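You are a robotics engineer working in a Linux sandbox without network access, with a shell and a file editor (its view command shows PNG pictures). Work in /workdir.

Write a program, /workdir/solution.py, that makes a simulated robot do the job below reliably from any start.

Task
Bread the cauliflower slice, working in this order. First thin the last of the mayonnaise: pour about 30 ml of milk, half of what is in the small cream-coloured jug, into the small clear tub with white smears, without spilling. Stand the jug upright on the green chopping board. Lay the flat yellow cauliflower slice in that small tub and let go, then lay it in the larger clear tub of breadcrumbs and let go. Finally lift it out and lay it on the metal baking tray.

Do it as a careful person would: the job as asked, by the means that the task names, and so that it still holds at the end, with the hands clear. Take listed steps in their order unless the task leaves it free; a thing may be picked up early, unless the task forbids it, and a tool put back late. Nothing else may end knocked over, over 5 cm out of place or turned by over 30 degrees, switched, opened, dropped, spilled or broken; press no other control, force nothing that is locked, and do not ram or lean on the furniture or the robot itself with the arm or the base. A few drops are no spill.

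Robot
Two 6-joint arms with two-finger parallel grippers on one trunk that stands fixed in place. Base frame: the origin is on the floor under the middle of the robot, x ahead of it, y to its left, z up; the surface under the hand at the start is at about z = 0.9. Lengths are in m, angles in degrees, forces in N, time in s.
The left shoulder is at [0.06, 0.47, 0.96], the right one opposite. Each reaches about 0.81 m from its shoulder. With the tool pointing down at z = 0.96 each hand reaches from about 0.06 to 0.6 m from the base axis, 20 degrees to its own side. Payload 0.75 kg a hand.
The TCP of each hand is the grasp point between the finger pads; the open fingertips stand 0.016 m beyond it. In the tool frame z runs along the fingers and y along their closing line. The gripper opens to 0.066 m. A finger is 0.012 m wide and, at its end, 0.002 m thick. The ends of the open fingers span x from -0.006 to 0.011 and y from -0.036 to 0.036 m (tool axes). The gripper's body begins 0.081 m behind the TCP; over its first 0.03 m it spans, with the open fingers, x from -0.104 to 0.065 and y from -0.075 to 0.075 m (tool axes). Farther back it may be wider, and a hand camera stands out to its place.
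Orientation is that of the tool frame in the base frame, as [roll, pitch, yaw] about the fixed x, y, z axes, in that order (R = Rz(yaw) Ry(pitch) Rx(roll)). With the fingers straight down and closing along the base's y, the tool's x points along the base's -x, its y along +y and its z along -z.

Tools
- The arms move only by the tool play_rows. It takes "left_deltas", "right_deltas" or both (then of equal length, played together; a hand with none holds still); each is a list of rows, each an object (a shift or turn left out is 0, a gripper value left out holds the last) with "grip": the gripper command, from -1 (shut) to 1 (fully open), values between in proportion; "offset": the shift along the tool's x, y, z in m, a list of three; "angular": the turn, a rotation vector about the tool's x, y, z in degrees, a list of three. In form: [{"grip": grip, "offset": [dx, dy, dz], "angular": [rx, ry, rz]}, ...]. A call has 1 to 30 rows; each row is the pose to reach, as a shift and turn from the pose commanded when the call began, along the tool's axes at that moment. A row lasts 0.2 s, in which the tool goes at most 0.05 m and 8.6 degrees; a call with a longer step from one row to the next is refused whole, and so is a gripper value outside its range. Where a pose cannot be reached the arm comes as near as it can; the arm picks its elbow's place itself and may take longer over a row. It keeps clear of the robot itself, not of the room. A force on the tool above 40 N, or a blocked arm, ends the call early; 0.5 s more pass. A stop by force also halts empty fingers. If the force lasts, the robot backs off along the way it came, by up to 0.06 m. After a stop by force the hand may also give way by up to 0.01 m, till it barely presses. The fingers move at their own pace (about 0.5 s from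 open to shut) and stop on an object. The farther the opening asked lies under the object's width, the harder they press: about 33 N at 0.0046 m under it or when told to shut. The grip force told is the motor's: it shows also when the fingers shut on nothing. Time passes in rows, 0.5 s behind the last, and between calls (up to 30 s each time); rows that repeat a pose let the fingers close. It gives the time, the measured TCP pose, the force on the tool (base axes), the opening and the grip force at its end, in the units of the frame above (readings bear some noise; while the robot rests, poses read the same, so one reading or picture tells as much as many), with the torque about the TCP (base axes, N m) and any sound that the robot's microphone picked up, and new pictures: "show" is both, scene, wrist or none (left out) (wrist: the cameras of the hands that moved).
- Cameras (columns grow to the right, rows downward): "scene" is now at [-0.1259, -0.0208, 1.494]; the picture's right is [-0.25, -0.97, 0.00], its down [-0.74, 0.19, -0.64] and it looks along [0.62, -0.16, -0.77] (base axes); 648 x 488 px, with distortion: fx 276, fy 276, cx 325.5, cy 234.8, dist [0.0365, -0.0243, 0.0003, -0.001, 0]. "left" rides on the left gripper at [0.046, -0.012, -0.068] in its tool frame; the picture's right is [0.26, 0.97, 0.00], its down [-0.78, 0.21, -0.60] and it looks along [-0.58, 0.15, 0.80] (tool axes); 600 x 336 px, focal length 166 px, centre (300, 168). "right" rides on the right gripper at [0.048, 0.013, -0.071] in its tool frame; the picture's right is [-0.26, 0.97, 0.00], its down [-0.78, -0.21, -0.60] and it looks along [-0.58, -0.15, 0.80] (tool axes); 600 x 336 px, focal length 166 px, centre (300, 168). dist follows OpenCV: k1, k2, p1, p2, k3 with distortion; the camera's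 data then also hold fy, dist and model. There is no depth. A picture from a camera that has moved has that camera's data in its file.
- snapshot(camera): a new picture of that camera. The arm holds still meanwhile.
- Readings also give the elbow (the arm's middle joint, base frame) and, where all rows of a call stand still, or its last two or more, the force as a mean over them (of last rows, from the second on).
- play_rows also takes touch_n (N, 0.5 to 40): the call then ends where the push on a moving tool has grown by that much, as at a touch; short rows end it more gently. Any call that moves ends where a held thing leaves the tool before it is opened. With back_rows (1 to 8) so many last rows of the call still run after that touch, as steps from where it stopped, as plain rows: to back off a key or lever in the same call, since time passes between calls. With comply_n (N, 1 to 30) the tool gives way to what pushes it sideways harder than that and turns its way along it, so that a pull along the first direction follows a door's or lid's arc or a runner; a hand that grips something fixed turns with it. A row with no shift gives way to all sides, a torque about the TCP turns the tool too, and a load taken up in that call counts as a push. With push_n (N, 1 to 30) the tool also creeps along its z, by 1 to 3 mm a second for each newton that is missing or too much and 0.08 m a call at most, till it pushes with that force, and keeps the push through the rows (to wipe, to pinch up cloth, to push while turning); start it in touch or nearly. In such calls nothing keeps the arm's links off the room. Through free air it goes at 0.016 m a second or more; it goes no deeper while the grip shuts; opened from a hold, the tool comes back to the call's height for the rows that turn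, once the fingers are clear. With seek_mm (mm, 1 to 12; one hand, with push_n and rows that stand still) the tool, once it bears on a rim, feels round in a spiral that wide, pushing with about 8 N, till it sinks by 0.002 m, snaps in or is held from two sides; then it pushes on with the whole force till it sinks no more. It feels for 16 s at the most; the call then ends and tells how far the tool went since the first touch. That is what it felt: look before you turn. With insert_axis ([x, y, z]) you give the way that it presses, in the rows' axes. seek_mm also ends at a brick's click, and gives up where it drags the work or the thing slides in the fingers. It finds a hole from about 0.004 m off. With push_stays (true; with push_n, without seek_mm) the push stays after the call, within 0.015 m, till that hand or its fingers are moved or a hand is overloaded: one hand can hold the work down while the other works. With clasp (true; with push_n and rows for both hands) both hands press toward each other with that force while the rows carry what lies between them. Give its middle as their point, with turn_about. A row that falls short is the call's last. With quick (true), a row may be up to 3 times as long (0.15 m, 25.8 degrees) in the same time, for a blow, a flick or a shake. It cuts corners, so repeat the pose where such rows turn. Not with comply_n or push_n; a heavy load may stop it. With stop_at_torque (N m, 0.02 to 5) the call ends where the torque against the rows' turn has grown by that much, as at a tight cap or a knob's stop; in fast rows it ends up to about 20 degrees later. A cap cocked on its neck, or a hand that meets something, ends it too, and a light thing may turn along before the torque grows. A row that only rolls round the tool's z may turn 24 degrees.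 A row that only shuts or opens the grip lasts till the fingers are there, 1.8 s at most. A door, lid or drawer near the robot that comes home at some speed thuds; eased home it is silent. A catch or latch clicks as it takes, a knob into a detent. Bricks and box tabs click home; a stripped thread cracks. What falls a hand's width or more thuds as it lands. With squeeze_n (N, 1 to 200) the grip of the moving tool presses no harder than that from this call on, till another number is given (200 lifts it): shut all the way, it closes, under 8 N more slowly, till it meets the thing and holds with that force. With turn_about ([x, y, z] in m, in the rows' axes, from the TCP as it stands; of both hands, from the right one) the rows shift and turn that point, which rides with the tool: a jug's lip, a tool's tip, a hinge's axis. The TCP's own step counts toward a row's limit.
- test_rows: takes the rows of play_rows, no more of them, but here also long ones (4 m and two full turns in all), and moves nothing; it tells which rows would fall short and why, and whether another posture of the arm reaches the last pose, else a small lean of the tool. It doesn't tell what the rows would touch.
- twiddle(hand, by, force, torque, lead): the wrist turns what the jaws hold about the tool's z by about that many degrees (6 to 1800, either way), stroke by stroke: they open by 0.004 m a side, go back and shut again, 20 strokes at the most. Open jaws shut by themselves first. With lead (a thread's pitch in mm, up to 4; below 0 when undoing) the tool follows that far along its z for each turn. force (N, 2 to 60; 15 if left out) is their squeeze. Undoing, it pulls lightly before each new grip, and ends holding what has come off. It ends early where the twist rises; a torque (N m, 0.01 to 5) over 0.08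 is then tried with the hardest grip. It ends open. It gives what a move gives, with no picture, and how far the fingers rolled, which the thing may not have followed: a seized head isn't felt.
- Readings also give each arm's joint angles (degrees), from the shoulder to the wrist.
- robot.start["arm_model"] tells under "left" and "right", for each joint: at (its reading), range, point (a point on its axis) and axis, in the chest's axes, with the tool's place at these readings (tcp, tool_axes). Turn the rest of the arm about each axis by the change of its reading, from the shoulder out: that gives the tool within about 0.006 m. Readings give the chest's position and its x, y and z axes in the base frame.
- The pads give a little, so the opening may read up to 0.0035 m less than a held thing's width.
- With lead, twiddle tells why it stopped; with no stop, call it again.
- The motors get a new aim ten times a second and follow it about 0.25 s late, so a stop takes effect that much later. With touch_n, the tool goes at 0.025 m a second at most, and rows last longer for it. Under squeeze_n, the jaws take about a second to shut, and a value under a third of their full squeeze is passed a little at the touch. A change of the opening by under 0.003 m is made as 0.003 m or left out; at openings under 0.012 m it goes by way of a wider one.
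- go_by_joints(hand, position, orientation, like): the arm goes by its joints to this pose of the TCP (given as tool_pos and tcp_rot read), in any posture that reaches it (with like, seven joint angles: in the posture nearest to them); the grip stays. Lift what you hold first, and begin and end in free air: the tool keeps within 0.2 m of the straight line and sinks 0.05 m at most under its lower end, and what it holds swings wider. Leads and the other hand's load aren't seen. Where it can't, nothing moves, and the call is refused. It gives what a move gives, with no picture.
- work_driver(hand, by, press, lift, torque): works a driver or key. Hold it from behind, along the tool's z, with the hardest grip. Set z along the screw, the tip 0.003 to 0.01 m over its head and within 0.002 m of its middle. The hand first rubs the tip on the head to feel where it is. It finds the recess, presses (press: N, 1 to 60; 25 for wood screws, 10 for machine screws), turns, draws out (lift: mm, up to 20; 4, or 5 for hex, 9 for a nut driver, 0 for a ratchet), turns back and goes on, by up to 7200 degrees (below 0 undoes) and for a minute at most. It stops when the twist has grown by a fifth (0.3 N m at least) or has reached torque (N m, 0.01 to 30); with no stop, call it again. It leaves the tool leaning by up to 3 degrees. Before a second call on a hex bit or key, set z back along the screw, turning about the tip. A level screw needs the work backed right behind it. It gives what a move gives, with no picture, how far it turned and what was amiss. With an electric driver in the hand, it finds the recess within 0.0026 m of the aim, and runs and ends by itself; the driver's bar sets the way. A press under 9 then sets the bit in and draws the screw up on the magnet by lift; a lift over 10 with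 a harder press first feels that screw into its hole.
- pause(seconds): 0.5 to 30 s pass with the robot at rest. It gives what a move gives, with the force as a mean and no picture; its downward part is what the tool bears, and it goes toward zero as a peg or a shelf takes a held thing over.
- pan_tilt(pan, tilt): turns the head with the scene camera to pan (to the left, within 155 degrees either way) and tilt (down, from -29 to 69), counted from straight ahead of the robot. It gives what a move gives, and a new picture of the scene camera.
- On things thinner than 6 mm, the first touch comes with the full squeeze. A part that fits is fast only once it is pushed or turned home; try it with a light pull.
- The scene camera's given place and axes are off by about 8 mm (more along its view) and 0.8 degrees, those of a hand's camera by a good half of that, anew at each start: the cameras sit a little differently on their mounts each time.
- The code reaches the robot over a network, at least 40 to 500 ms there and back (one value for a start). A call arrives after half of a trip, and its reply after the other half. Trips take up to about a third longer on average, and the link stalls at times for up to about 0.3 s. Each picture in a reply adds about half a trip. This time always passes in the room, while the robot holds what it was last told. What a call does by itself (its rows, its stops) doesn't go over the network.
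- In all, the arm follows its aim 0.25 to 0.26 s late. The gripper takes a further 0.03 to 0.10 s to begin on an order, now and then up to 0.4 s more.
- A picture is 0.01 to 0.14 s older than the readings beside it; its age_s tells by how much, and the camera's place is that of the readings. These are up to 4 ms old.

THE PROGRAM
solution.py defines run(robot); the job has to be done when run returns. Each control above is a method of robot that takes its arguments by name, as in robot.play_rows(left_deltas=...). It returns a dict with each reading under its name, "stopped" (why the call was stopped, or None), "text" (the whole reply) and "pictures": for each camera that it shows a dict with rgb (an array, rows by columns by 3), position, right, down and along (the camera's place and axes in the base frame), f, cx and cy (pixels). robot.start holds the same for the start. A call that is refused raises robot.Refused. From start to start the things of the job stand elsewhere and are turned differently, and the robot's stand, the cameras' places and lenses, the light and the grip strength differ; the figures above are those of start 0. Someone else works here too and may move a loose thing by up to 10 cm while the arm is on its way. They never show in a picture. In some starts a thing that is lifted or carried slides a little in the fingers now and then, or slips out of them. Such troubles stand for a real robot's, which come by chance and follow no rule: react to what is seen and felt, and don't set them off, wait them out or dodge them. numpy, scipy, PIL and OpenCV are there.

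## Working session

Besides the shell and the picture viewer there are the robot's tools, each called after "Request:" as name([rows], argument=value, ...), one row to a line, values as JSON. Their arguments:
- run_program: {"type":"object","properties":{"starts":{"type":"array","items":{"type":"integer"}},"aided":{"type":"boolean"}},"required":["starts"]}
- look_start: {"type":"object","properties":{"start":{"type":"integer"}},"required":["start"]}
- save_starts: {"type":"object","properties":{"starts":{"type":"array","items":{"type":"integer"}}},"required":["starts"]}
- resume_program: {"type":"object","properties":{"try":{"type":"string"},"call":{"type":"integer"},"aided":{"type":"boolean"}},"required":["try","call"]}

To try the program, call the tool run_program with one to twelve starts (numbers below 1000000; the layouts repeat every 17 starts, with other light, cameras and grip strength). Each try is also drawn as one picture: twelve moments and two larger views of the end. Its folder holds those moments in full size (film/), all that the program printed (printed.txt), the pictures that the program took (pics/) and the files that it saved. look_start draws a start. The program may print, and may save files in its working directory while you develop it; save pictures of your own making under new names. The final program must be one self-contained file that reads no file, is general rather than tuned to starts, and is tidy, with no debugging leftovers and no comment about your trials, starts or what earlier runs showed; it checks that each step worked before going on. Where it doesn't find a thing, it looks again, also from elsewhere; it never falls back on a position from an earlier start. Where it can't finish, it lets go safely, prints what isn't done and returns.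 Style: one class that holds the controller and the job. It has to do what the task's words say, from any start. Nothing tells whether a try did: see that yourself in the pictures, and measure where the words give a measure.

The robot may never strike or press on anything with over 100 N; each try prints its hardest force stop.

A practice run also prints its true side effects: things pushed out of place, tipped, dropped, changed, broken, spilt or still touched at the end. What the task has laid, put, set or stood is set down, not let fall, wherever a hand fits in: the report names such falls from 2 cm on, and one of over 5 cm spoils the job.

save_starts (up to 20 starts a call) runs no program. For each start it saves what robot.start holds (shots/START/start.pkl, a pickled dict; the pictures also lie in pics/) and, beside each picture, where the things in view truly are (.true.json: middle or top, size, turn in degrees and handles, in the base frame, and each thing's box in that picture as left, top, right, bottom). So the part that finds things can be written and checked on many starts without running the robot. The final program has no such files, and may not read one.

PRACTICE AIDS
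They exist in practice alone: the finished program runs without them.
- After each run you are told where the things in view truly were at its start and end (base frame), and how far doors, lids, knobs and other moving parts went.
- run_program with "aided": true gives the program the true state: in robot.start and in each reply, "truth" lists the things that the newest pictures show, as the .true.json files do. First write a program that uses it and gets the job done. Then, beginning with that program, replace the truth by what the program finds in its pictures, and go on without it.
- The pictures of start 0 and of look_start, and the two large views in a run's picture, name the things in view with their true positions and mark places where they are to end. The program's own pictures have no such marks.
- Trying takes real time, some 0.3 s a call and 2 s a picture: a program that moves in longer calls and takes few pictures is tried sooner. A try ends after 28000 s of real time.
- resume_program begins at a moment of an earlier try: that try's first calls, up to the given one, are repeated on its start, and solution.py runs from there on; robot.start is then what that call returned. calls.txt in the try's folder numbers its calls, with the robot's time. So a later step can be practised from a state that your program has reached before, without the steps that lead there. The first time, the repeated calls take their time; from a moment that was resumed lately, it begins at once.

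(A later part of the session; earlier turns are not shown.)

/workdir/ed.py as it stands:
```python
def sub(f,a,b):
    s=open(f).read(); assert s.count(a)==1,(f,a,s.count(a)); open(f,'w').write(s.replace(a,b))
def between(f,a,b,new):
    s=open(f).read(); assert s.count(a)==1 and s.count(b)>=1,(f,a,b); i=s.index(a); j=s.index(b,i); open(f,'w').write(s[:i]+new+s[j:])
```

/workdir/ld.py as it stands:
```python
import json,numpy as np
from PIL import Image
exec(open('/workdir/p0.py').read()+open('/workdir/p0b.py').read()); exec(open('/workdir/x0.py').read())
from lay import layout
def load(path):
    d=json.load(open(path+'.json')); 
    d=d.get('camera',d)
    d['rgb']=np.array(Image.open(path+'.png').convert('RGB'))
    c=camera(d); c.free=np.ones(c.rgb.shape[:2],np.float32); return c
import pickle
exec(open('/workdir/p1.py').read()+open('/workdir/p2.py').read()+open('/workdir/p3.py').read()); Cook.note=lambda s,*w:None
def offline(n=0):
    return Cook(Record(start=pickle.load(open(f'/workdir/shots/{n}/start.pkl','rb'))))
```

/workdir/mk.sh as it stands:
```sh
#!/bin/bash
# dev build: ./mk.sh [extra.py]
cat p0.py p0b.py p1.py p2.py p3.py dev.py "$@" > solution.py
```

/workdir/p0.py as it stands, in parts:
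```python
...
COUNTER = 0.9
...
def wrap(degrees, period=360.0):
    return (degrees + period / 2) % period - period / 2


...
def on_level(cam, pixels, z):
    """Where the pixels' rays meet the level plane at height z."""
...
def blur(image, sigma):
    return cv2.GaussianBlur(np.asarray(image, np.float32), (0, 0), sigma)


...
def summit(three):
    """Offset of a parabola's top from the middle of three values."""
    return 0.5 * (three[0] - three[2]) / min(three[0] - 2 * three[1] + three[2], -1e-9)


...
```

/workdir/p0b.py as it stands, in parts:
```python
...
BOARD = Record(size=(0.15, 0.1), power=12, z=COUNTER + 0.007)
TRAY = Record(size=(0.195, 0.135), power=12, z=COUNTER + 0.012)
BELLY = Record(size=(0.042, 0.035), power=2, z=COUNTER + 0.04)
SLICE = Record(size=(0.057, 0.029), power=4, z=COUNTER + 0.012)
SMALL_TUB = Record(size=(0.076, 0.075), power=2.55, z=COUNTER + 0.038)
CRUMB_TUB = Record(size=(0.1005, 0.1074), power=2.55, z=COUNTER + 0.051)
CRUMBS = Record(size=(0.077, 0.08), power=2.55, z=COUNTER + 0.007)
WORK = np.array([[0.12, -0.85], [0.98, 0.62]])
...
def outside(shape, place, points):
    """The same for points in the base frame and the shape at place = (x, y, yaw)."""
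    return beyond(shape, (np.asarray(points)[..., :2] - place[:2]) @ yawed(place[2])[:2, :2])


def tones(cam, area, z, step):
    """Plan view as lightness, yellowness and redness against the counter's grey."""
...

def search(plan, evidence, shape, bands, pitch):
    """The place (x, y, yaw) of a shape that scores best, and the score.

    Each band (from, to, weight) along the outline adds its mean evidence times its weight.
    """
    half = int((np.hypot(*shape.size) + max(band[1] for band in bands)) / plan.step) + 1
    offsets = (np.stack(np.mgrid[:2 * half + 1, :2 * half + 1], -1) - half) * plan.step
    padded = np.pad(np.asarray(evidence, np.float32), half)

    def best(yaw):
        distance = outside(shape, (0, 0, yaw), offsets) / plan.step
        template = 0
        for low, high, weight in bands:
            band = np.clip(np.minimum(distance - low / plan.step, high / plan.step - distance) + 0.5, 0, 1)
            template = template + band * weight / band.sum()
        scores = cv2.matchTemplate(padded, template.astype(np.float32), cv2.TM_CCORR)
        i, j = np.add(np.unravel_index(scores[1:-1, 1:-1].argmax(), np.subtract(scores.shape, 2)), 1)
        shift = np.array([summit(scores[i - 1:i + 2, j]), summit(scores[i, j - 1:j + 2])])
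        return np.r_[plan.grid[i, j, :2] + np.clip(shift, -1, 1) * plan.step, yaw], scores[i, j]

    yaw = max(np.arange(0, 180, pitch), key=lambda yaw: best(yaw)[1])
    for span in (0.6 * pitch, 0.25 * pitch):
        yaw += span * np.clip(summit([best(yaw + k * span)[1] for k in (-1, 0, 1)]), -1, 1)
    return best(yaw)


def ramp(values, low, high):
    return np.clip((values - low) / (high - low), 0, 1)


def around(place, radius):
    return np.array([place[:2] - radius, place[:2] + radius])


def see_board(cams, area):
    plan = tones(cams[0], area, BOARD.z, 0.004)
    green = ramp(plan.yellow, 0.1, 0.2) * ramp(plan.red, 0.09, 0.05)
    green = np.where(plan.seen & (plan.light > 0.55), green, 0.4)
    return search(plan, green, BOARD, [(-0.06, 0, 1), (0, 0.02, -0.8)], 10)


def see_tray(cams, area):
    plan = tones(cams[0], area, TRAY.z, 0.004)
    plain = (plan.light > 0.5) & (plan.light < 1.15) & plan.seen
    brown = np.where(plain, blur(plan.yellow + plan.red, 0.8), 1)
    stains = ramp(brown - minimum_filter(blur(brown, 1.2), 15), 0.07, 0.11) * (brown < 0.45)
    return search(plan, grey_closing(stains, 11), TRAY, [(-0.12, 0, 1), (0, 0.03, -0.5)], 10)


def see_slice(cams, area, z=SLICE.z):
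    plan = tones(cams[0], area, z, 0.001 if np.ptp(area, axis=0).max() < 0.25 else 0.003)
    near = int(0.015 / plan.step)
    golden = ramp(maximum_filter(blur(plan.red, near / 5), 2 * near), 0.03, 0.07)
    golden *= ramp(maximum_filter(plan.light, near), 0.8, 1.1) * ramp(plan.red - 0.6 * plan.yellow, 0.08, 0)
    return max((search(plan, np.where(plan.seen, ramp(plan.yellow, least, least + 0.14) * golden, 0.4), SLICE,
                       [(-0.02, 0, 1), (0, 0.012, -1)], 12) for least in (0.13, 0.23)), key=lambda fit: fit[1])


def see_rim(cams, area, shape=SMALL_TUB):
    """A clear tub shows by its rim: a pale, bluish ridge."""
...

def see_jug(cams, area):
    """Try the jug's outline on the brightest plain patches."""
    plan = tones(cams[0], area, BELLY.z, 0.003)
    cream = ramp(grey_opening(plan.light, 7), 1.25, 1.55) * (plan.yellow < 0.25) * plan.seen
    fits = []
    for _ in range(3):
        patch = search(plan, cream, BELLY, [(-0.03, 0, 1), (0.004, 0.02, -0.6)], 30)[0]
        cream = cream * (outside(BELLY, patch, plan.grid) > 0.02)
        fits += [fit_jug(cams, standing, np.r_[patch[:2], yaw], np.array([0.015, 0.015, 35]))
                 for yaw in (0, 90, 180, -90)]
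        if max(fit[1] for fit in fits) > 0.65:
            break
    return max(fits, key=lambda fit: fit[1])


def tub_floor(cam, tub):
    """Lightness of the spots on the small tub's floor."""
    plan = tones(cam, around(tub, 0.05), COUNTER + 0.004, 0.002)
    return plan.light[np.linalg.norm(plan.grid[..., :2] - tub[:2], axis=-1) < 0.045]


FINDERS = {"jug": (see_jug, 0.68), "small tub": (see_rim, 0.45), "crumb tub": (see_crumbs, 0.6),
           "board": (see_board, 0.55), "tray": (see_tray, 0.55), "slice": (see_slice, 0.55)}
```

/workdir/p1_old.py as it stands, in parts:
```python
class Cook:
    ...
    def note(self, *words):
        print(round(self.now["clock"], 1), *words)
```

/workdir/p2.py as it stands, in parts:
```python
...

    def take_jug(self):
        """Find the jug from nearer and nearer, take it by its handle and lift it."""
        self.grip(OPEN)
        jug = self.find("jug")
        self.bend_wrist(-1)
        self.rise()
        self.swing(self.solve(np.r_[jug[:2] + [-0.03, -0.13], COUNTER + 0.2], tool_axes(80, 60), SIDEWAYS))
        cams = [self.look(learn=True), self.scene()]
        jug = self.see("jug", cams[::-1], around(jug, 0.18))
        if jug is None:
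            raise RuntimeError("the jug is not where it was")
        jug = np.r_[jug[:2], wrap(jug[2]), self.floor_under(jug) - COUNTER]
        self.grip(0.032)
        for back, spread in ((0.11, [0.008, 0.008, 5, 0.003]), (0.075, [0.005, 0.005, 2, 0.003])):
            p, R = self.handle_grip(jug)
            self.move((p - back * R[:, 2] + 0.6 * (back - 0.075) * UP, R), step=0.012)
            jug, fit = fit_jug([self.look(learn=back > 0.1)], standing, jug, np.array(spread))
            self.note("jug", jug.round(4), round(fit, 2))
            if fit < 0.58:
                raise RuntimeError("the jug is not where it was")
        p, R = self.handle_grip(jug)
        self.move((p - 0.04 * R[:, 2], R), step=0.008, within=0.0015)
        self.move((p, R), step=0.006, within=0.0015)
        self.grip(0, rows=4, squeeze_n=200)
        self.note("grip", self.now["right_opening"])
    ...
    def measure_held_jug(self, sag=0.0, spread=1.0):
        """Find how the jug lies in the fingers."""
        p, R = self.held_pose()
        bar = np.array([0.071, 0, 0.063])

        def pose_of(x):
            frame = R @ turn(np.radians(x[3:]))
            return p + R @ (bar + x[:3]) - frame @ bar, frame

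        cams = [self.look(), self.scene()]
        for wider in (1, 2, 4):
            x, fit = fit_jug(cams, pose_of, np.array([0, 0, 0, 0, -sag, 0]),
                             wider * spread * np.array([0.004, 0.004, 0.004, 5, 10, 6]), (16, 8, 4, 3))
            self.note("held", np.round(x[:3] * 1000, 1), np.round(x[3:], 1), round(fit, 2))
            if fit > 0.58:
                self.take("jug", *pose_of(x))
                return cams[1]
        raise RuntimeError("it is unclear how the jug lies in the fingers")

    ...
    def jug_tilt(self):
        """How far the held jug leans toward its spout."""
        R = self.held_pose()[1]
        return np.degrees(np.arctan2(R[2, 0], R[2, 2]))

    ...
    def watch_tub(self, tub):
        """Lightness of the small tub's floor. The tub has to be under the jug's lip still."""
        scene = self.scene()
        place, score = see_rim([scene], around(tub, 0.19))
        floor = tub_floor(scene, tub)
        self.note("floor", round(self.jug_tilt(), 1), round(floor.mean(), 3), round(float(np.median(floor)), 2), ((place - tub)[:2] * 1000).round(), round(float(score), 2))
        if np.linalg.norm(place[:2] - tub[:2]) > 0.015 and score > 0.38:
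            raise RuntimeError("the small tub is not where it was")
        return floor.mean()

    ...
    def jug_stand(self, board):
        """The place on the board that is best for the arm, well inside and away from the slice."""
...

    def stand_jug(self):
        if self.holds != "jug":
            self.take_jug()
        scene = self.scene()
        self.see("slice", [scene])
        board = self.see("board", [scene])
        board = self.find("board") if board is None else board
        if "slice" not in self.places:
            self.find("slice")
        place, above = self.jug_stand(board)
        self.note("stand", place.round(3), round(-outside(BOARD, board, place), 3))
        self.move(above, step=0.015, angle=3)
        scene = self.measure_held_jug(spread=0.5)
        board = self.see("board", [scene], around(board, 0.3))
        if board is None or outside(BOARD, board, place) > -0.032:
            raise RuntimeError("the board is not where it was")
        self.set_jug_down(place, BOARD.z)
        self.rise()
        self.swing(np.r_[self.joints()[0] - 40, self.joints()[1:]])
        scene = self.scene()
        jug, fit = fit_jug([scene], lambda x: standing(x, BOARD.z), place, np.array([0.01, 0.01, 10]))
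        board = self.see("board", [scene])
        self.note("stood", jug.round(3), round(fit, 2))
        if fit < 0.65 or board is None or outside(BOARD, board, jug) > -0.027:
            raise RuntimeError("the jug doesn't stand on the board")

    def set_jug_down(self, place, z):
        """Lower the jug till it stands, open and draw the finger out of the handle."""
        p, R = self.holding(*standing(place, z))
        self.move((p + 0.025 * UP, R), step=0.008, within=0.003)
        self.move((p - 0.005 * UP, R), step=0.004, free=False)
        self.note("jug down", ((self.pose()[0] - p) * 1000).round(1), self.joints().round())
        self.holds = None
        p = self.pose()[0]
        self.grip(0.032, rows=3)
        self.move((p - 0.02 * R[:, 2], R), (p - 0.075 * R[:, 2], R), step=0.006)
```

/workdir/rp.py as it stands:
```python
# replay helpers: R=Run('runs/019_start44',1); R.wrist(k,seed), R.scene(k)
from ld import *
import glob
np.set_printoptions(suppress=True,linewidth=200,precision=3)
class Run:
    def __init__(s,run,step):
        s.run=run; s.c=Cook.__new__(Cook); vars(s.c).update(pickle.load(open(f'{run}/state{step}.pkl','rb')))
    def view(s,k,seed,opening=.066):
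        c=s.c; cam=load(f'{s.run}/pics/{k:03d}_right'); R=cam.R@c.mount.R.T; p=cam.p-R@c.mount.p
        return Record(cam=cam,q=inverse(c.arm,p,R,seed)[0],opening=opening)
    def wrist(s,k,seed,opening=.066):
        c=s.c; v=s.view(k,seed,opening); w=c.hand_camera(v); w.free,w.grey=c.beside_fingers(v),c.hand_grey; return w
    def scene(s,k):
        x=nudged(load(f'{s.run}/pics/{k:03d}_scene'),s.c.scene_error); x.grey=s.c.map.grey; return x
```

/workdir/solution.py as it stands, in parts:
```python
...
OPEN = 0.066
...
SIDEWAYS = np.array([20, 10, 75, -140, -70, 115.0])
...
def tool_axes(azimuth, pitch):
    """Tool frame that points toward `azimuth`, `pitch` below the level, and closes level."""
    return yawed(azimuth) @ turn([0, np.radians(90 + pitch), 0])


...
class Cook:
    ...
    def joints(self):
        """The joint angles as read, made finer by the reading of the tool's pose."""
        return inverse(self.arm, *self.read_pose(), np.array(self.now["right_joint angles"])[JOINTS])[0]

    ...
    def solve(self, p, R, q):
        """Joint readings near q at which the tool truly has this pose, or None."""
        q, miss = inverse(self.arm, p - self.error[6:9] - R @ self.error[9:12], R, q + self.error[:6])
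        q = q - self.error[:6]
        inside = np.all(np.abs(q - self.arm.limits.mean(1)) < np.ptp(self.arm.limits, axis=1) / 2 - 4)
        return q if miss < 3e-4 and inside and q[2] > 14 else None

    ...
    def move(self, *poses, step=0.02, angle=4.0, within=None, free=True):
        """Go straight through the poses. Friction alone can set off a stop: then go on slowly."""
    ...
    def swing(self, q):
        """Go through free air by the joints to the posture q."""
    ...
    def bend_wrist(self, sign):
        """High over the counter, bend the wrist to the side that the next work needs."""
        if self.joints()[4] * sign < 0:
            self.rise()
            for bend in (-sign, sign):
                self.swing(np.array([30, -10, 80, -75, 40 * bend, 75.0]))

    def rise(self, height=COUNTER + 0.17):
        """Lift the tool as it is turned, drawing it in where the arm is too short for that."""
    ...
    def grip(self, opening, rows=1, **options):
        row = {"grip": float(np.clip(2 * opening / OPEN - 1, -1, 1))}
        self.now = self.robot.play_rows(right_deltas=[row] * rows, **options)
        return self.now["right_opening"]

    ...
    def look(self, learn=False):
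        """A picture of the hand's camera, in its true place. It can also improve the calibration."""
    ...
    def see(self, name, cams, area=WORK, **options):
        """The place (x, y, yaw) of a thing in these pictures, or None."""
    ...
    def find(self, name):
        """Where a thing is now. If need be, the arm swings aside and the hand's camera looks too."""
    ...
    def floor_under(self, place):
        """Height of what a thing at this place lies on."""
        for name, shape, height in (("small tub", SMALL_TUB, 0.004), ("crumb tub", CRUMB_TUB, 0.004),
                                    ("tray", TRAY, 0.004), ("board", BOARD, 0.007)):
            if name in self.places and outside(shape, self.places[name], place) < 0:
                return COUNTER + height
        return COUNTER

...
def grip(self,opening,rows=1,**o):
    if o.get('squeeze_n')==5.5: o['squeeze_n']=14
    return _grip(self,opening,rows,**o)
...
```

View /workdir/v/a.png

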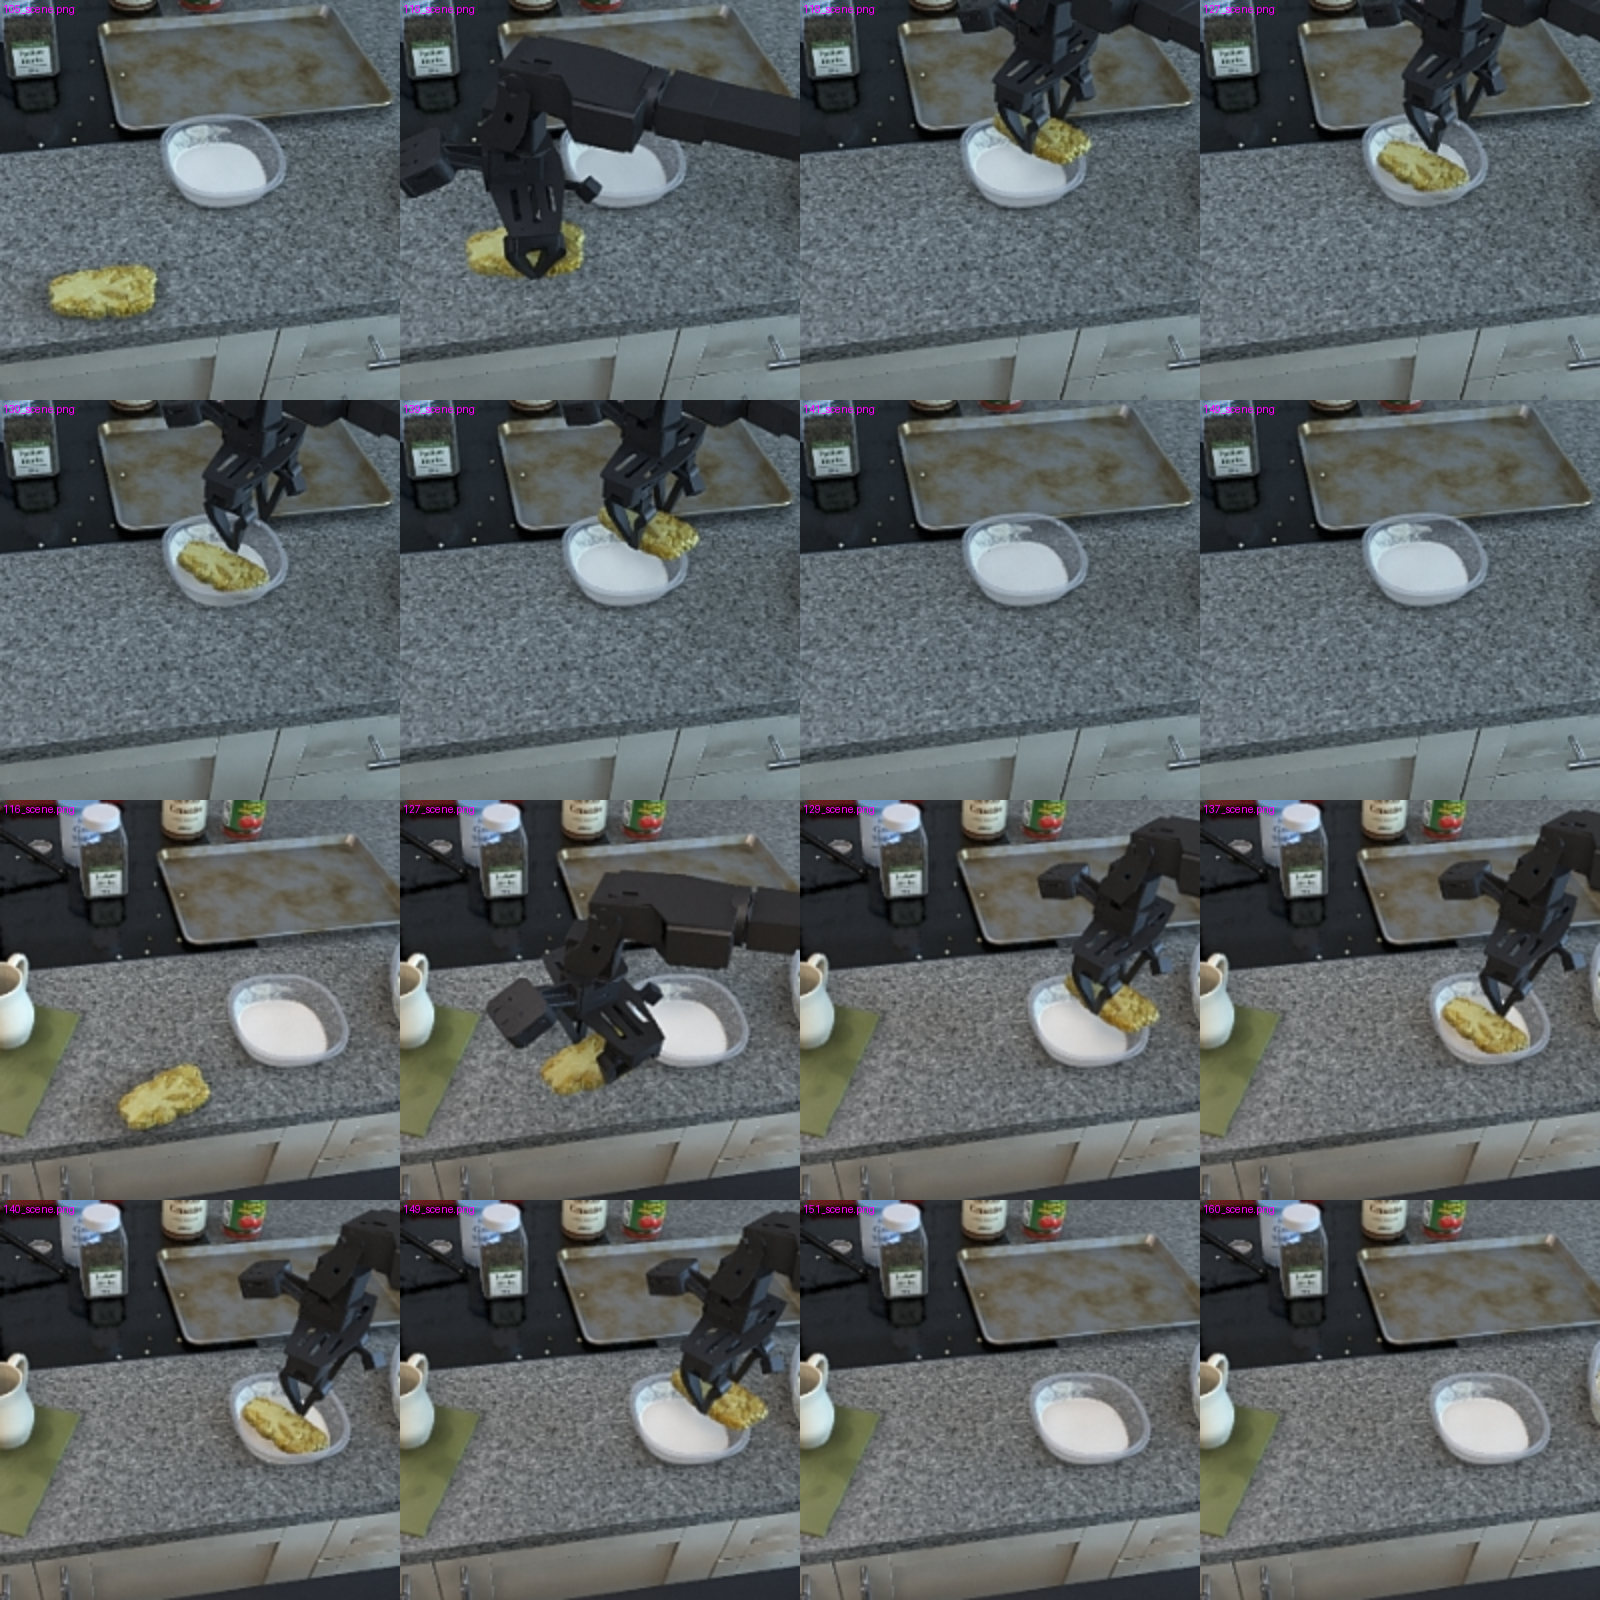

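```bash
cd /workdir; cp p0b.py p0b_v1.py; python - <<'EOF'
from ed import *
between('p0b.py','def search(','def ramp(','''def search(plan, pitch, *layers):
    """The place (x, y, yaw) that scores best, and the score.

    A layer is (evidence, shape, bands). Each band (from, to, weight) along the shape's outline
    adds its mean evidence times its weight.
    """
    half = int(max(np.hypot(*shape.size) + 0.03 for _, shape, _ in layers) / plan.step)
    offsets = (np.stack(np.mgrid[:2 * half + 1, :2 * half + 1], -1) - half) * plan.step

    def best(yaw):
        scores = 0
        for evidence, shape, bands in layers:
            distance, template = outside(shape, (0, 0, yaw), offsets), 0
            for low, high, weight in bands:
                band = np.clip(np.minimum(distance - low, high - distance) / plan.step + 0.5, 0, 1)
                template = template + band * weight / band.sum()
            scores = scores + cv2.matchTemplate(np.pad(evidence, half).astype(np.float32),
                                                template.astype(np.float32), cv2.TM_CCORR)
        i, j = np.add(np.unravel_index(scores[1:-1, 1:-1].argmax(), np.subtract(scores.shape, 2)), 1)
        shift = np.array([summit(scores[i - 1:i + 2, j]), summit(scores[i, j - 1:j + 2])])
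        return np.r_[plan.grid[i, j, :2] + np.clip(shift, -1, 1) * plan.step, yaw], scores[i, j]

    yaw = max(np.arange(0, 180, pitch), key=lambda yaw: best(yaw)[1])
    for span in (0.6 * pitch, 0.25 * pitch):
        yaw += span * np.clip(summit([best(yaw + k * span)[1] for k in (-1, 0, 1)]), -1, 1)
    return best(yaw)


''')
sub('p0b.py','search(plan, green, BOARD, [(-0.06, 0, 1), (0, 0.02, -0.8)], 10)','search(plan, 10, (green, BOARD, [(-0.06, 0, 1), (0, 0.02, -0.8)]))')
sub('p0b.py','search(plan, grey_closing(stains, 11), TRAY, [(-0.12, 0, 1), (0, 0.03, -0.5)], 10)','search(plan, 10, (grey_closing(stains, 11), TRAY, [(-0.12, 0, 1), (0, 0.03, -0.5)]))')
between('p0b.py','    return max((search(plan, np.where','def see_jug','''    fits = []
    for least in (0.13, 0.23):
        yellow = np.where(plan.seen, ramp(plan.yellow, least, least + 0.14) * golden, 0.4)
        fits.append(search(plan, 12, (yellow, SLICE, [(-0.02, 0, 1), (0, 0.012, -1)])))
    return max(fits, key=lambda fit: fit[1])


def rim_layer(cams, area, shape):
    """A clear tub shows by its rim: a pale, bluish ridge."""
    ridges, views = 0, 0
    for cam in cams:
        plan = tones(cam, area, shape.z, 0.002)
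        glint = np.log(plan.light) - 2 * plan.yellow
        clear = minimum_filter(plan.seen & (plan.light > 0.5) & (plan.yellow < 0.2), 7)
        ridges = ridges + np.clip((glint - blur(glint, 4)) / 0.06, -1, 1) * clear
        views = views + clear
    bands = [(-0.008, -0.002, 0.6), (0.001, 0.007, -0.3), (-0.017, -0.011, -0.3)]
    return plan, (ridges / np.maximum(views, 1), shape, bands)


def see_small_tub(cams, area):
    """The small tub: a rim, and under it the pool of milk once there is one."""
    plan = tones(cams[0], area, POOL.z, 0.002)
    plain = plan.seen & (plan.light > 0.6) & (plan.yellow < 0.15)
    white = np.where(plain, ramp(grey_opening(plan.light, 5), 1.5, 1.8), 0.3)
    return search(plan, 12, rim_layer(cams, area, SMALL_TUB)[1],
                  (white, POOL, [(-0.03, -0.001, 0.5), (0.002, 0.012, -0.5)]))


def see_crumb_tub(cams, area):
    """The large tub: a bright, grainy heap with a rim over it."""
    plan = tones(cams[0], area, CRUMBS.z, 0.003)
    bright = grey_closing(plan.light, 5)
    grainy = ramp(bright, 1.25, 1.5) * ramp(maximum_filter(bright - plan.light, 7), 0.04, 0.12)
    heap, score = search(plan, 30, (grainy * plan.seen, CRUMBS, [(-0.05, 0, 1), (0.005, 0.025, -1)]))
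    plan, layer = rim_layer(cams, around(heap, 0.15), CRUMB_TUB)
    place, rim = search(plan, 12, layer)
    return place, rim + max(score, 0) / 2 * (np.linalg.norm(place[:2] - heap[:2]) < 0.03)


''')
sub('p0b.py','search(plan, cream, BELLY, [(-0.03, 0, 1), (0.004, 0.02, -0.6)], 30)[0]','search(plan, 30, (cream, BELLY, [(-0.03, 0, 1), (0.004, 0.02, -0.6)]))[0]')
sub('p0b.py','(see_rim, 0.45), "crumb tub": (see_crumbs, 0.6)','(see_small_tub, 0.45), "crumb tub": (see_crumb_tub, 0.6)')
sub('p0b.py','CRUMB_TUB = ','POOL = Record(size=(0.0575, 0.057), power=2.55, z=COUNTER + 0.005)\nCRUMB_TUB = ')
sub('p2.py','see_rim([scene]','see_small_tub([scene]')
EOF
cat > t27.py <<'EOF'
from rp import *
import sys
for s in map(int,sys.argv[1:]):
    r=Run(f'runs/019_start{s}',4); c=r.c; ref=c.places['small tub']; print(s,ref)
    ks=[int(f.split('/')[-1][:3]) for f in sorted(glob.glob(r.run+'/pics/*_scene.png'))][1:]
    ks=ks[:4]+ks[16:]
    line=''
    for k in ks:
        sc=r.scene(k); area=around(ref,.24)
        a,sa=see_small_tub([sc],area); pl,l=rim_layer([sc],area,SMALL_TUB); b,sb=search(pl,12,l)
        f=lambda a,sa: f'{(a[0]-ref[0])*1000:.0f},{(a[1]-ref[1])*1000:.0f},{wrap(a[2]-ref[2],90):.0f}:{sa:.2f}'
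        line+=f'{k} [{f(b,sb)} > {f(a,sa)}] '
    print(line)
    # false scores: hide the tub
    out=[]
    for k in ks[::4]:
        sc=r.scene(k); px=np.moveaxis(np.indices(sc.free.shape)[::-1],0,-1); sc.free*=outside(SMALL_TUB,ref,on_level(sc,px,.92))>0.03
        out.append(round(float(see_small_tub([sc],WORK)[1]),2))
    print(' false',out)
EOF
(python t27.py 42 47 > /tmp/a.txt &) ; python t27.py 40 54; sleep 5; cat /tmp/a.txt
```

```text
40 [  0.362  -0.296 173.821]
3 [-3,3,0:0.77 > -3,3,1:0.74] 13 [-3,3,-0:0.78 > -3,3,2:0.75] 19 [-3,3,-0:0.77 > -3,3,2:0.74] 44 [-3,3,0:0.79 > -3,3,1:0.76] 72 [-4,3,-2:0.77 > -4,3,-1:0.74] 74 [-4,3,-2:0.76 > -4,3,-1:0.73] 76 [-4,3,-2:0.74 > -4,3,-1:0.71] 78 [-4,3,-3:0.74 > -3,3,-2:0.70] 80 [-4,3,-1:0.71 > -3,3,-1:0.68] 82 [-4,3,-3:0.69 > -4,3,-2:0.68] 84 [-3,3,-2:0.64 > -2,3,-1:0.75] 86 [-4,3,-5:0.68 > -3,3,-4:0.93] 88 [-3,2,-3:0.63 > -3,2,-1:0.96] 90 [-2,2,-2:0.61 > -2,2,-1:0.95] 97 [-3,2,-2:0.66 > -2,2,-1:1.03] 98 [-3,2,-2:0.67 > -2,2,-1:1.04] 102 [-2,2,-0:0.73 > -2,2,0:1.10] 112 [-2,2,-0:0.71 > -2,2,0:1.08] 116 [-2,2,-0:0.71 > -2,2,0:1.09] 127 [-2,3,-2:0.53 > -2,3,-2:0.83] 129 [-2,1,-3:0.34 > -2,2,-2:0.56] 137 [-1,-1,-7:0.50 > -1,-0,-9:0.58] 140 [-1,-0,-6:0.51 > -1,-0,-6:0.58] 149 [2,-3,-4:0.34 > 2,-2,-3:0.58] 151 [2,-1,-0:0.73 > 2,-1,0:1.09] 160 [1,-2,-0:0.71 > 2,-1,1:1.07] 163 [1,-1,-0:0.70 > 2,-1,0:1.07] 172 [1,-2,-0:0.72 > 2,-1,1:1.08] 174 [1,-2,-0:0.69 > 2,-1,0:1.06] 186 [1,-2,-0:0.69 > 2,-1,0:1.06] 
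 false [0.38, 0.36, 0.34, 0.37, 0.31, 0.37, 0.35, 0.38]
54 [  0.297  -0.183 110.385]
3 [3,1,-0:0.91 > 3,1,0:0.92] 13 [3,1,-0:0.92 > 3,1,-0:0.91] 19 [3,1,-0:0.92 > 3,1,-0:0.92] 33 [3,1,-0:0.92 > 3,1,-0:0.92] 64 [3,1,-0:0.84 > 3,1,0:0.84] 66 [3,1,-1:0.82 > 3,1,-1:0.81] 68 [3,1,-0:0.86 > 3,1,-1:0.85] 70 [3,1,-0:0.78 > 3,1,-0:0.78] 72 [3,1,-1:0.79 > 3,1,-0:0.78] 74 [3,1,-0:0.79 > 3,1,-0:0.80] 76 [3,1,-1:0.74 > 3,1,-1:0.91] 78 [3,2,-2:0.74 > 3,1,-2:0.99] 80 [3,2,-3:0.72 > 3,2,-3:1.03] 87 [3,1,-2:0.72 > 3,1,-2:1.12] 88 [3,1,-2:0.73 > 3,1,-2:1.13] 92 [3,2,-3:0.48 > 3,1,-3:0.86] 104 [3,1,-2:0.82 > 3,1,-1:1.24] 108 [3,1,-2:0.81 > 3,1,-1:1.23] 120 [3,1,-2:0.78 > 3,1,-1:1.17] 122 [3,2,-4:0.45 > 3,1,-3:0.71] 130 [-0,1,1:0.57 > -0,1,1:0.67] 133 [-0,1,2:0.57 > -0,1,2:0.67] 146 [-1,1,-2:0.76 > -1,1,-2:0.91] 155 [-2,0,-2:0.46 > -2,1,-2:0.77] 157 [-2,0,-2:0.85 > -2,1,-2:1.26] 164 [-2,0,-2:0.84 > -2,1,-1:1.25] 167 [-2,0,-2:0.84 > -2,1,-2:1.25] 179 [-2,0,-2:0.83 > -2,1,-2:1.26] 187 [-2,1,-2:0.84 > -2,1,-1:1.25] 189 [-2,0,-2:0.84 > -2,1,-2:1.25] 196 [-2,1,-2:0.84 > -2,1,-2:1.25] 
 false [0.44, 0.37, 0.35, 0.36, 0.38, 0.34, 0.31, 0.34]
42 [ 0.504 -0.222 -0.38 ]
3 [-2,2,-1:0.76 > -2,2,-1:0.73] 13 [-2,2,-1:0.76 > -2,2,-0:0.72] 19 [-2,2,-1:0.76 > -2,2,-1:0.73] 35 [-3,2,-1:0.76 > -2,2,-1:0.73] 65 [-3,2,-1:0.75 > -2,2,-1:0.72] 67 [-2,2,-1:0.75 > -2,2,-1:0.72] 69 [-3,2,-1:0.72 > -2,2,-1:0.68] 71 [-3,2,-1:0.70 > -3,2,-1:0.66] 73 [-2,1,-2:0.68 > -2,1,-1:0.71] 75 [-3,1,-4:0.63 > -3,2,-2:0.81] 77 [-2,1,-2:0.63 > -2,1,-2:0.89] 79 [-2,1,-2:0.60 > -2,1,-2:0.89] 86 [-2,1,-3:0.63 > -2,1,-2:0.95] 87 [-2,1,-3:0.63 > -2,1,-2:0.95] 91 [164,-144,-29:0.27 > 164,-143,-29:0.29] 101 [-2,1,-3:0.63 > -1,1,-1:0.96] 105 [-1,1,-3:0.63 > -1,1,-1:0.97] 116 [-13,8,31:0.28 > -0,1,-2:0.48] 118 [0,-1,-9:0.34 > -0,-0,-5:0.55]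 127 [-3,-1,-7:0.54 > -3,-1,-7:0.59] 130 [-3,-1,-7:0.53 > -3,-1,-7:0.59] 139 [2,-4,-9:0.35 > 2,-3,-8:0.58] 141 [0,-1,-4:0.65 > 1,-1,-3:0.97] 149 [1,-1,-4:0.64 > 1,-1,-3:0.96] 152 [0,-1,-4:0.64 > 1,-1,-4:0.96] 161 [0,-1,-4:0.64 > 1,-1,-3:0.96] 163 [1,-2,-4:0.62 > 1,-1,-1:0.95] 170 [1,-2,-4:0.62 > 1,-1,-1:0.95] 
 false [0.4, 0.36, 0.36, 0.37, 0.41, 0.4, 0.4]
47 [ 0.399 -0.187 -5.488]
3 [5,3,0:0.72 > 5,3,0:0.72] 13 [5,3,0:0.73 > 5,3,0:0.73] 19 [5,3,1:0.73 > 5,3,1:0.73] 32 [5,3,0:0.73 > 5,3,0:0.73] 60 [4,3,-1:0.72 > 4,3,-1:0.72] 62 [4,3,-1:0.70 > 4,3,-1:0.70] 64 [4,3,-1:0.69 > 4,3,-1:0.69] 66 [4,3,-1:0.70 > 4,3,-1:0.70] 68 [4,3,-1:0.67 > 4,3,-1:0.67] 70 [4,3,-2:0.66 > 4,3,-2:0.66] 72 [4,4,-2:0.62 > 4,3,-2:0.66] 74 [3,4,-0:0.61 > 3,4,-0:0.81] 76 [5,4,-1:0.62 > 5,4,-1:0.86] 78 [4,3,-1:0.62 > 4,3,-1:0.95] 85 [5,3,-1:0.61 > 5,4,-1:1.02] 86 [5,3,-1:0.62 > 5,4,-1:1.03] 91 [5,4,3:0.32 > 6,4,2:0.36] 101 [5,3,1:0.67 > 6,3,1:1.08] 105 [5,3,1:0.67 > 6,3,1:1.09] 121 [5,3,1:0.67 > 6,3,1:1.08] 130 [5,3,-0:0.59 > 6,4,0:0.98] 132 [5,2,-4:0.36 > 5,2,-3:0.63] 145 [-3,-0,-2:0.53 > -2,-0,-2:0.61] 148 [-3,-0,-2:0.52 > -2,-0,-2:0.61] 157 [2,-2,-1:0.35 > 4,-2,1:0.66] 159 [3,-1,-0:0.67 > 3,-1,1:1.06] 168 [3,-1,0:0.67 > 3,-1,2:1.06] 171 [3,-1,0:0.66 > 3,-1,2:1.06] 180 [3,-1,0:0.66 > 3,-1,1:1.06] 182 [3,-1,0:0.67 > 3,-1,2:1.07] 189 [3,-1,0:0.67 > 3,-1,1:1.07] 
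 false [0.36, 0.37, 0.36, 0.37, 0.36, 0.3, 0.36, 0.31]
```

```bash
cd /workdir; python - <<'EOF'
from ed import *
sub('p0b.py','(see_small_tub, 0.45)','(see_small_tub, 0.5)')
between('p2.py','        place, score = see_small_tub([scene]','        return floor.mean()','''        place = self.see("small tub", [scene], around(tub, 0.19))
        floor = tub_floor(scene, tub)
        self.note("floor", round(self.jug_tilt(), 1), round(floor.mean(), 3), round(float(np.median(floor)), 2))
        if place is None or np.linalg.norm(place[:2] - tub[:2]) > 0.015:
            raise RuntimeError("the small tub is not where it was")
''')
between('p2.py','    def take_jug','        self.grip(0.032)\n        for back','''    def look_at_jug(self):
        """Bring the hand beside the jug; gives its x, y, yaw and height over the counter."""
        jug = self.find("jug")
        self.bend_wrist(-1)
        self.rise()
        for aside, azimuth in ((-0.03, 80), (-0.1, 70), (-0.16, 55)):
            view = np.r_[jug[:2] + [aside, -0.13], COUNTER + 0.2]
            posture = self.solve(view, tool_axes(azimuth, 60), SIDEWAYS)
            if posture is not None:
                self.swing(posture)
                wrist = self.look(learn=True)
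                seen = self.see("jug", [self.scene(), wrist], around(jug, 0.18))
                if seen is not None:
                    return np.r_[seen[:2], wrap(seen[2]), self.floor_under(seen) - COUNTER]
        raise RuntimeError("the jug is not where it was")

    def take_jug(self):
        """Measure the jug from nearer and nearer, take it by its handle and lift it."""
        self.grip(OPEN)
        jug = self.look_at_jug()
''')
sub('p2.py','self.look(learn=back > 0.1)','self.look()')
between('p2.py','    def stand_jug','    def set_jug_down','''    def carry_jug_to_board(self):
        if self.holds != "jug":
            self.take_jug()
        board = self.find("board")
        self.find("slice")
        place, above = self.jug_stand(board)
        self.note("stand", place.round(3), round(-outside(BOARD, board, place), 3))
        self.move(above, step=0.015, angle=3)
        scene = self.measure_held_jug(spread=0.5)
        board = self.see("board", [scene], around(board, 0.3))
        if board is None or outside(BOARD, board, place) > -0.032:
            raise RuntimeError("the board is not where it was")
        self.set_jug_down(place, BOARD.z)

    def jug_on_board(self):
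        """Swing the arm aside and see whether the jug stands upright and well within the board."""
        self.rise()
        self.swing(np.r_[10, self.joints()[1:]])
        return outside(BOARD, self.find("board"), self.find("jug")) < -0.025

    def stand_jug(self):
        if self.holds == "jug" or not self.jug_on_board():
            self.carry_jug_to_board()
            if not self.jug_on_board():
                raise RuntimeError("the jug doesn't stand on the board")

''')
EOF
cat > t28.py <<'EOF'
from rp import *
for s,k in ((42,101),(47,101),(54,104),(40,112),(49,105)):
    r=Run(f'runs/019_start{s}',3); sc=r.scene(k); print(s,see_jug([sc],WORK),see_board([sc],WORK))
for s,k in ((42,86),(47,85),(54,87),(40,97),(49,90)):
    r=Run(f'runs/019_start{s}',3); sc=r.scene(k); print(s,see_slice([sc],WORK),see_board([sc],WORK))
EOF
python t28.py; ./mk.sh; python -m pyflakes solution.py 2>/dev/null | head
```

```text
42 (array([  0.38 ,   0.172, -16.196]), np.float64(0.8542837186444695)) (array([ 0.439,  0.245, 26.036]), np.float32(0.7222804))
47 (array([ 0.276,  0.248, -7.322]), np.float64(0.7901133302668055)) (array([0.356, 0.309, 3.198]), np.float32(0.80541885))
54 (array([ 0.253,  0.231, -6.712]), np.float64(0.8329511997576045)) (array([ 0.343,  0.286, -2.09 ]), np.float32(0.8252098))
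40 (array([  0.413,   0.071, -23.705]), np.float64(0.8184173345108667)) (array([ 0.396,  0.15 , 65.865]), np.float32(0.8045012))Traceback (most recent call last):
  File "/workdir/t28.py", line 3, in <module>
    r=Run(f'runs/019_start{s}',3); sc=r.scene(k); print(s,see_jug([sc],WORK),see_board([sc],WORK))
                                      ~~~~~~~^^^
  File "/workdir/rp.py", line 14, in scene
    x=nudged(load(f'{s.run}/pics/{k:03d}_scene'),s.c.scene_error); x.grey=s.c.map.grey; return x
             ~~~~^^^^^^^^^^^^^^^^^^^^^^^^^^^^^^^
  File "/workdir/ld.py", line 6, in load
    d=json.load(open(path+'.json'));
                ~~~~^^^^^^^^^^^^^^
FileNotFoundError: [Errno 2] No such file or directory: 'runs/019_start49/pics/105_scene.json'
```

```bash
cd /workdir; sed -i 's/,(49,105)//; s/,(49,90)//' t28.py; python t28.py | tail -4; ./mk.sh
```

```text
42 (array([ 0.333, -0.052, 88.399]), np.float32(0.79458654)) (array([ 0.439,  0.246, 25.963]), np.float32(0.89784724))
47 (array([ 0.387, -0.008, 73.392]), np.float32(0.74387753)) (array([0.356, 0.309, 3.195]), np.float32(0.93217796))
54 (array([ 0.276, -0.   , -1.222]), np.float32(0.84571165)) (array([ 0.344,  0.286, -2.06 ]), np.float32(0.9486918))
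40 (array([  0.273,  -0.115, 112.949]), np.float32(0.8167172)) (array([ 0.396,  0.15 , 66.127]), np.float32(0.9139707))
```

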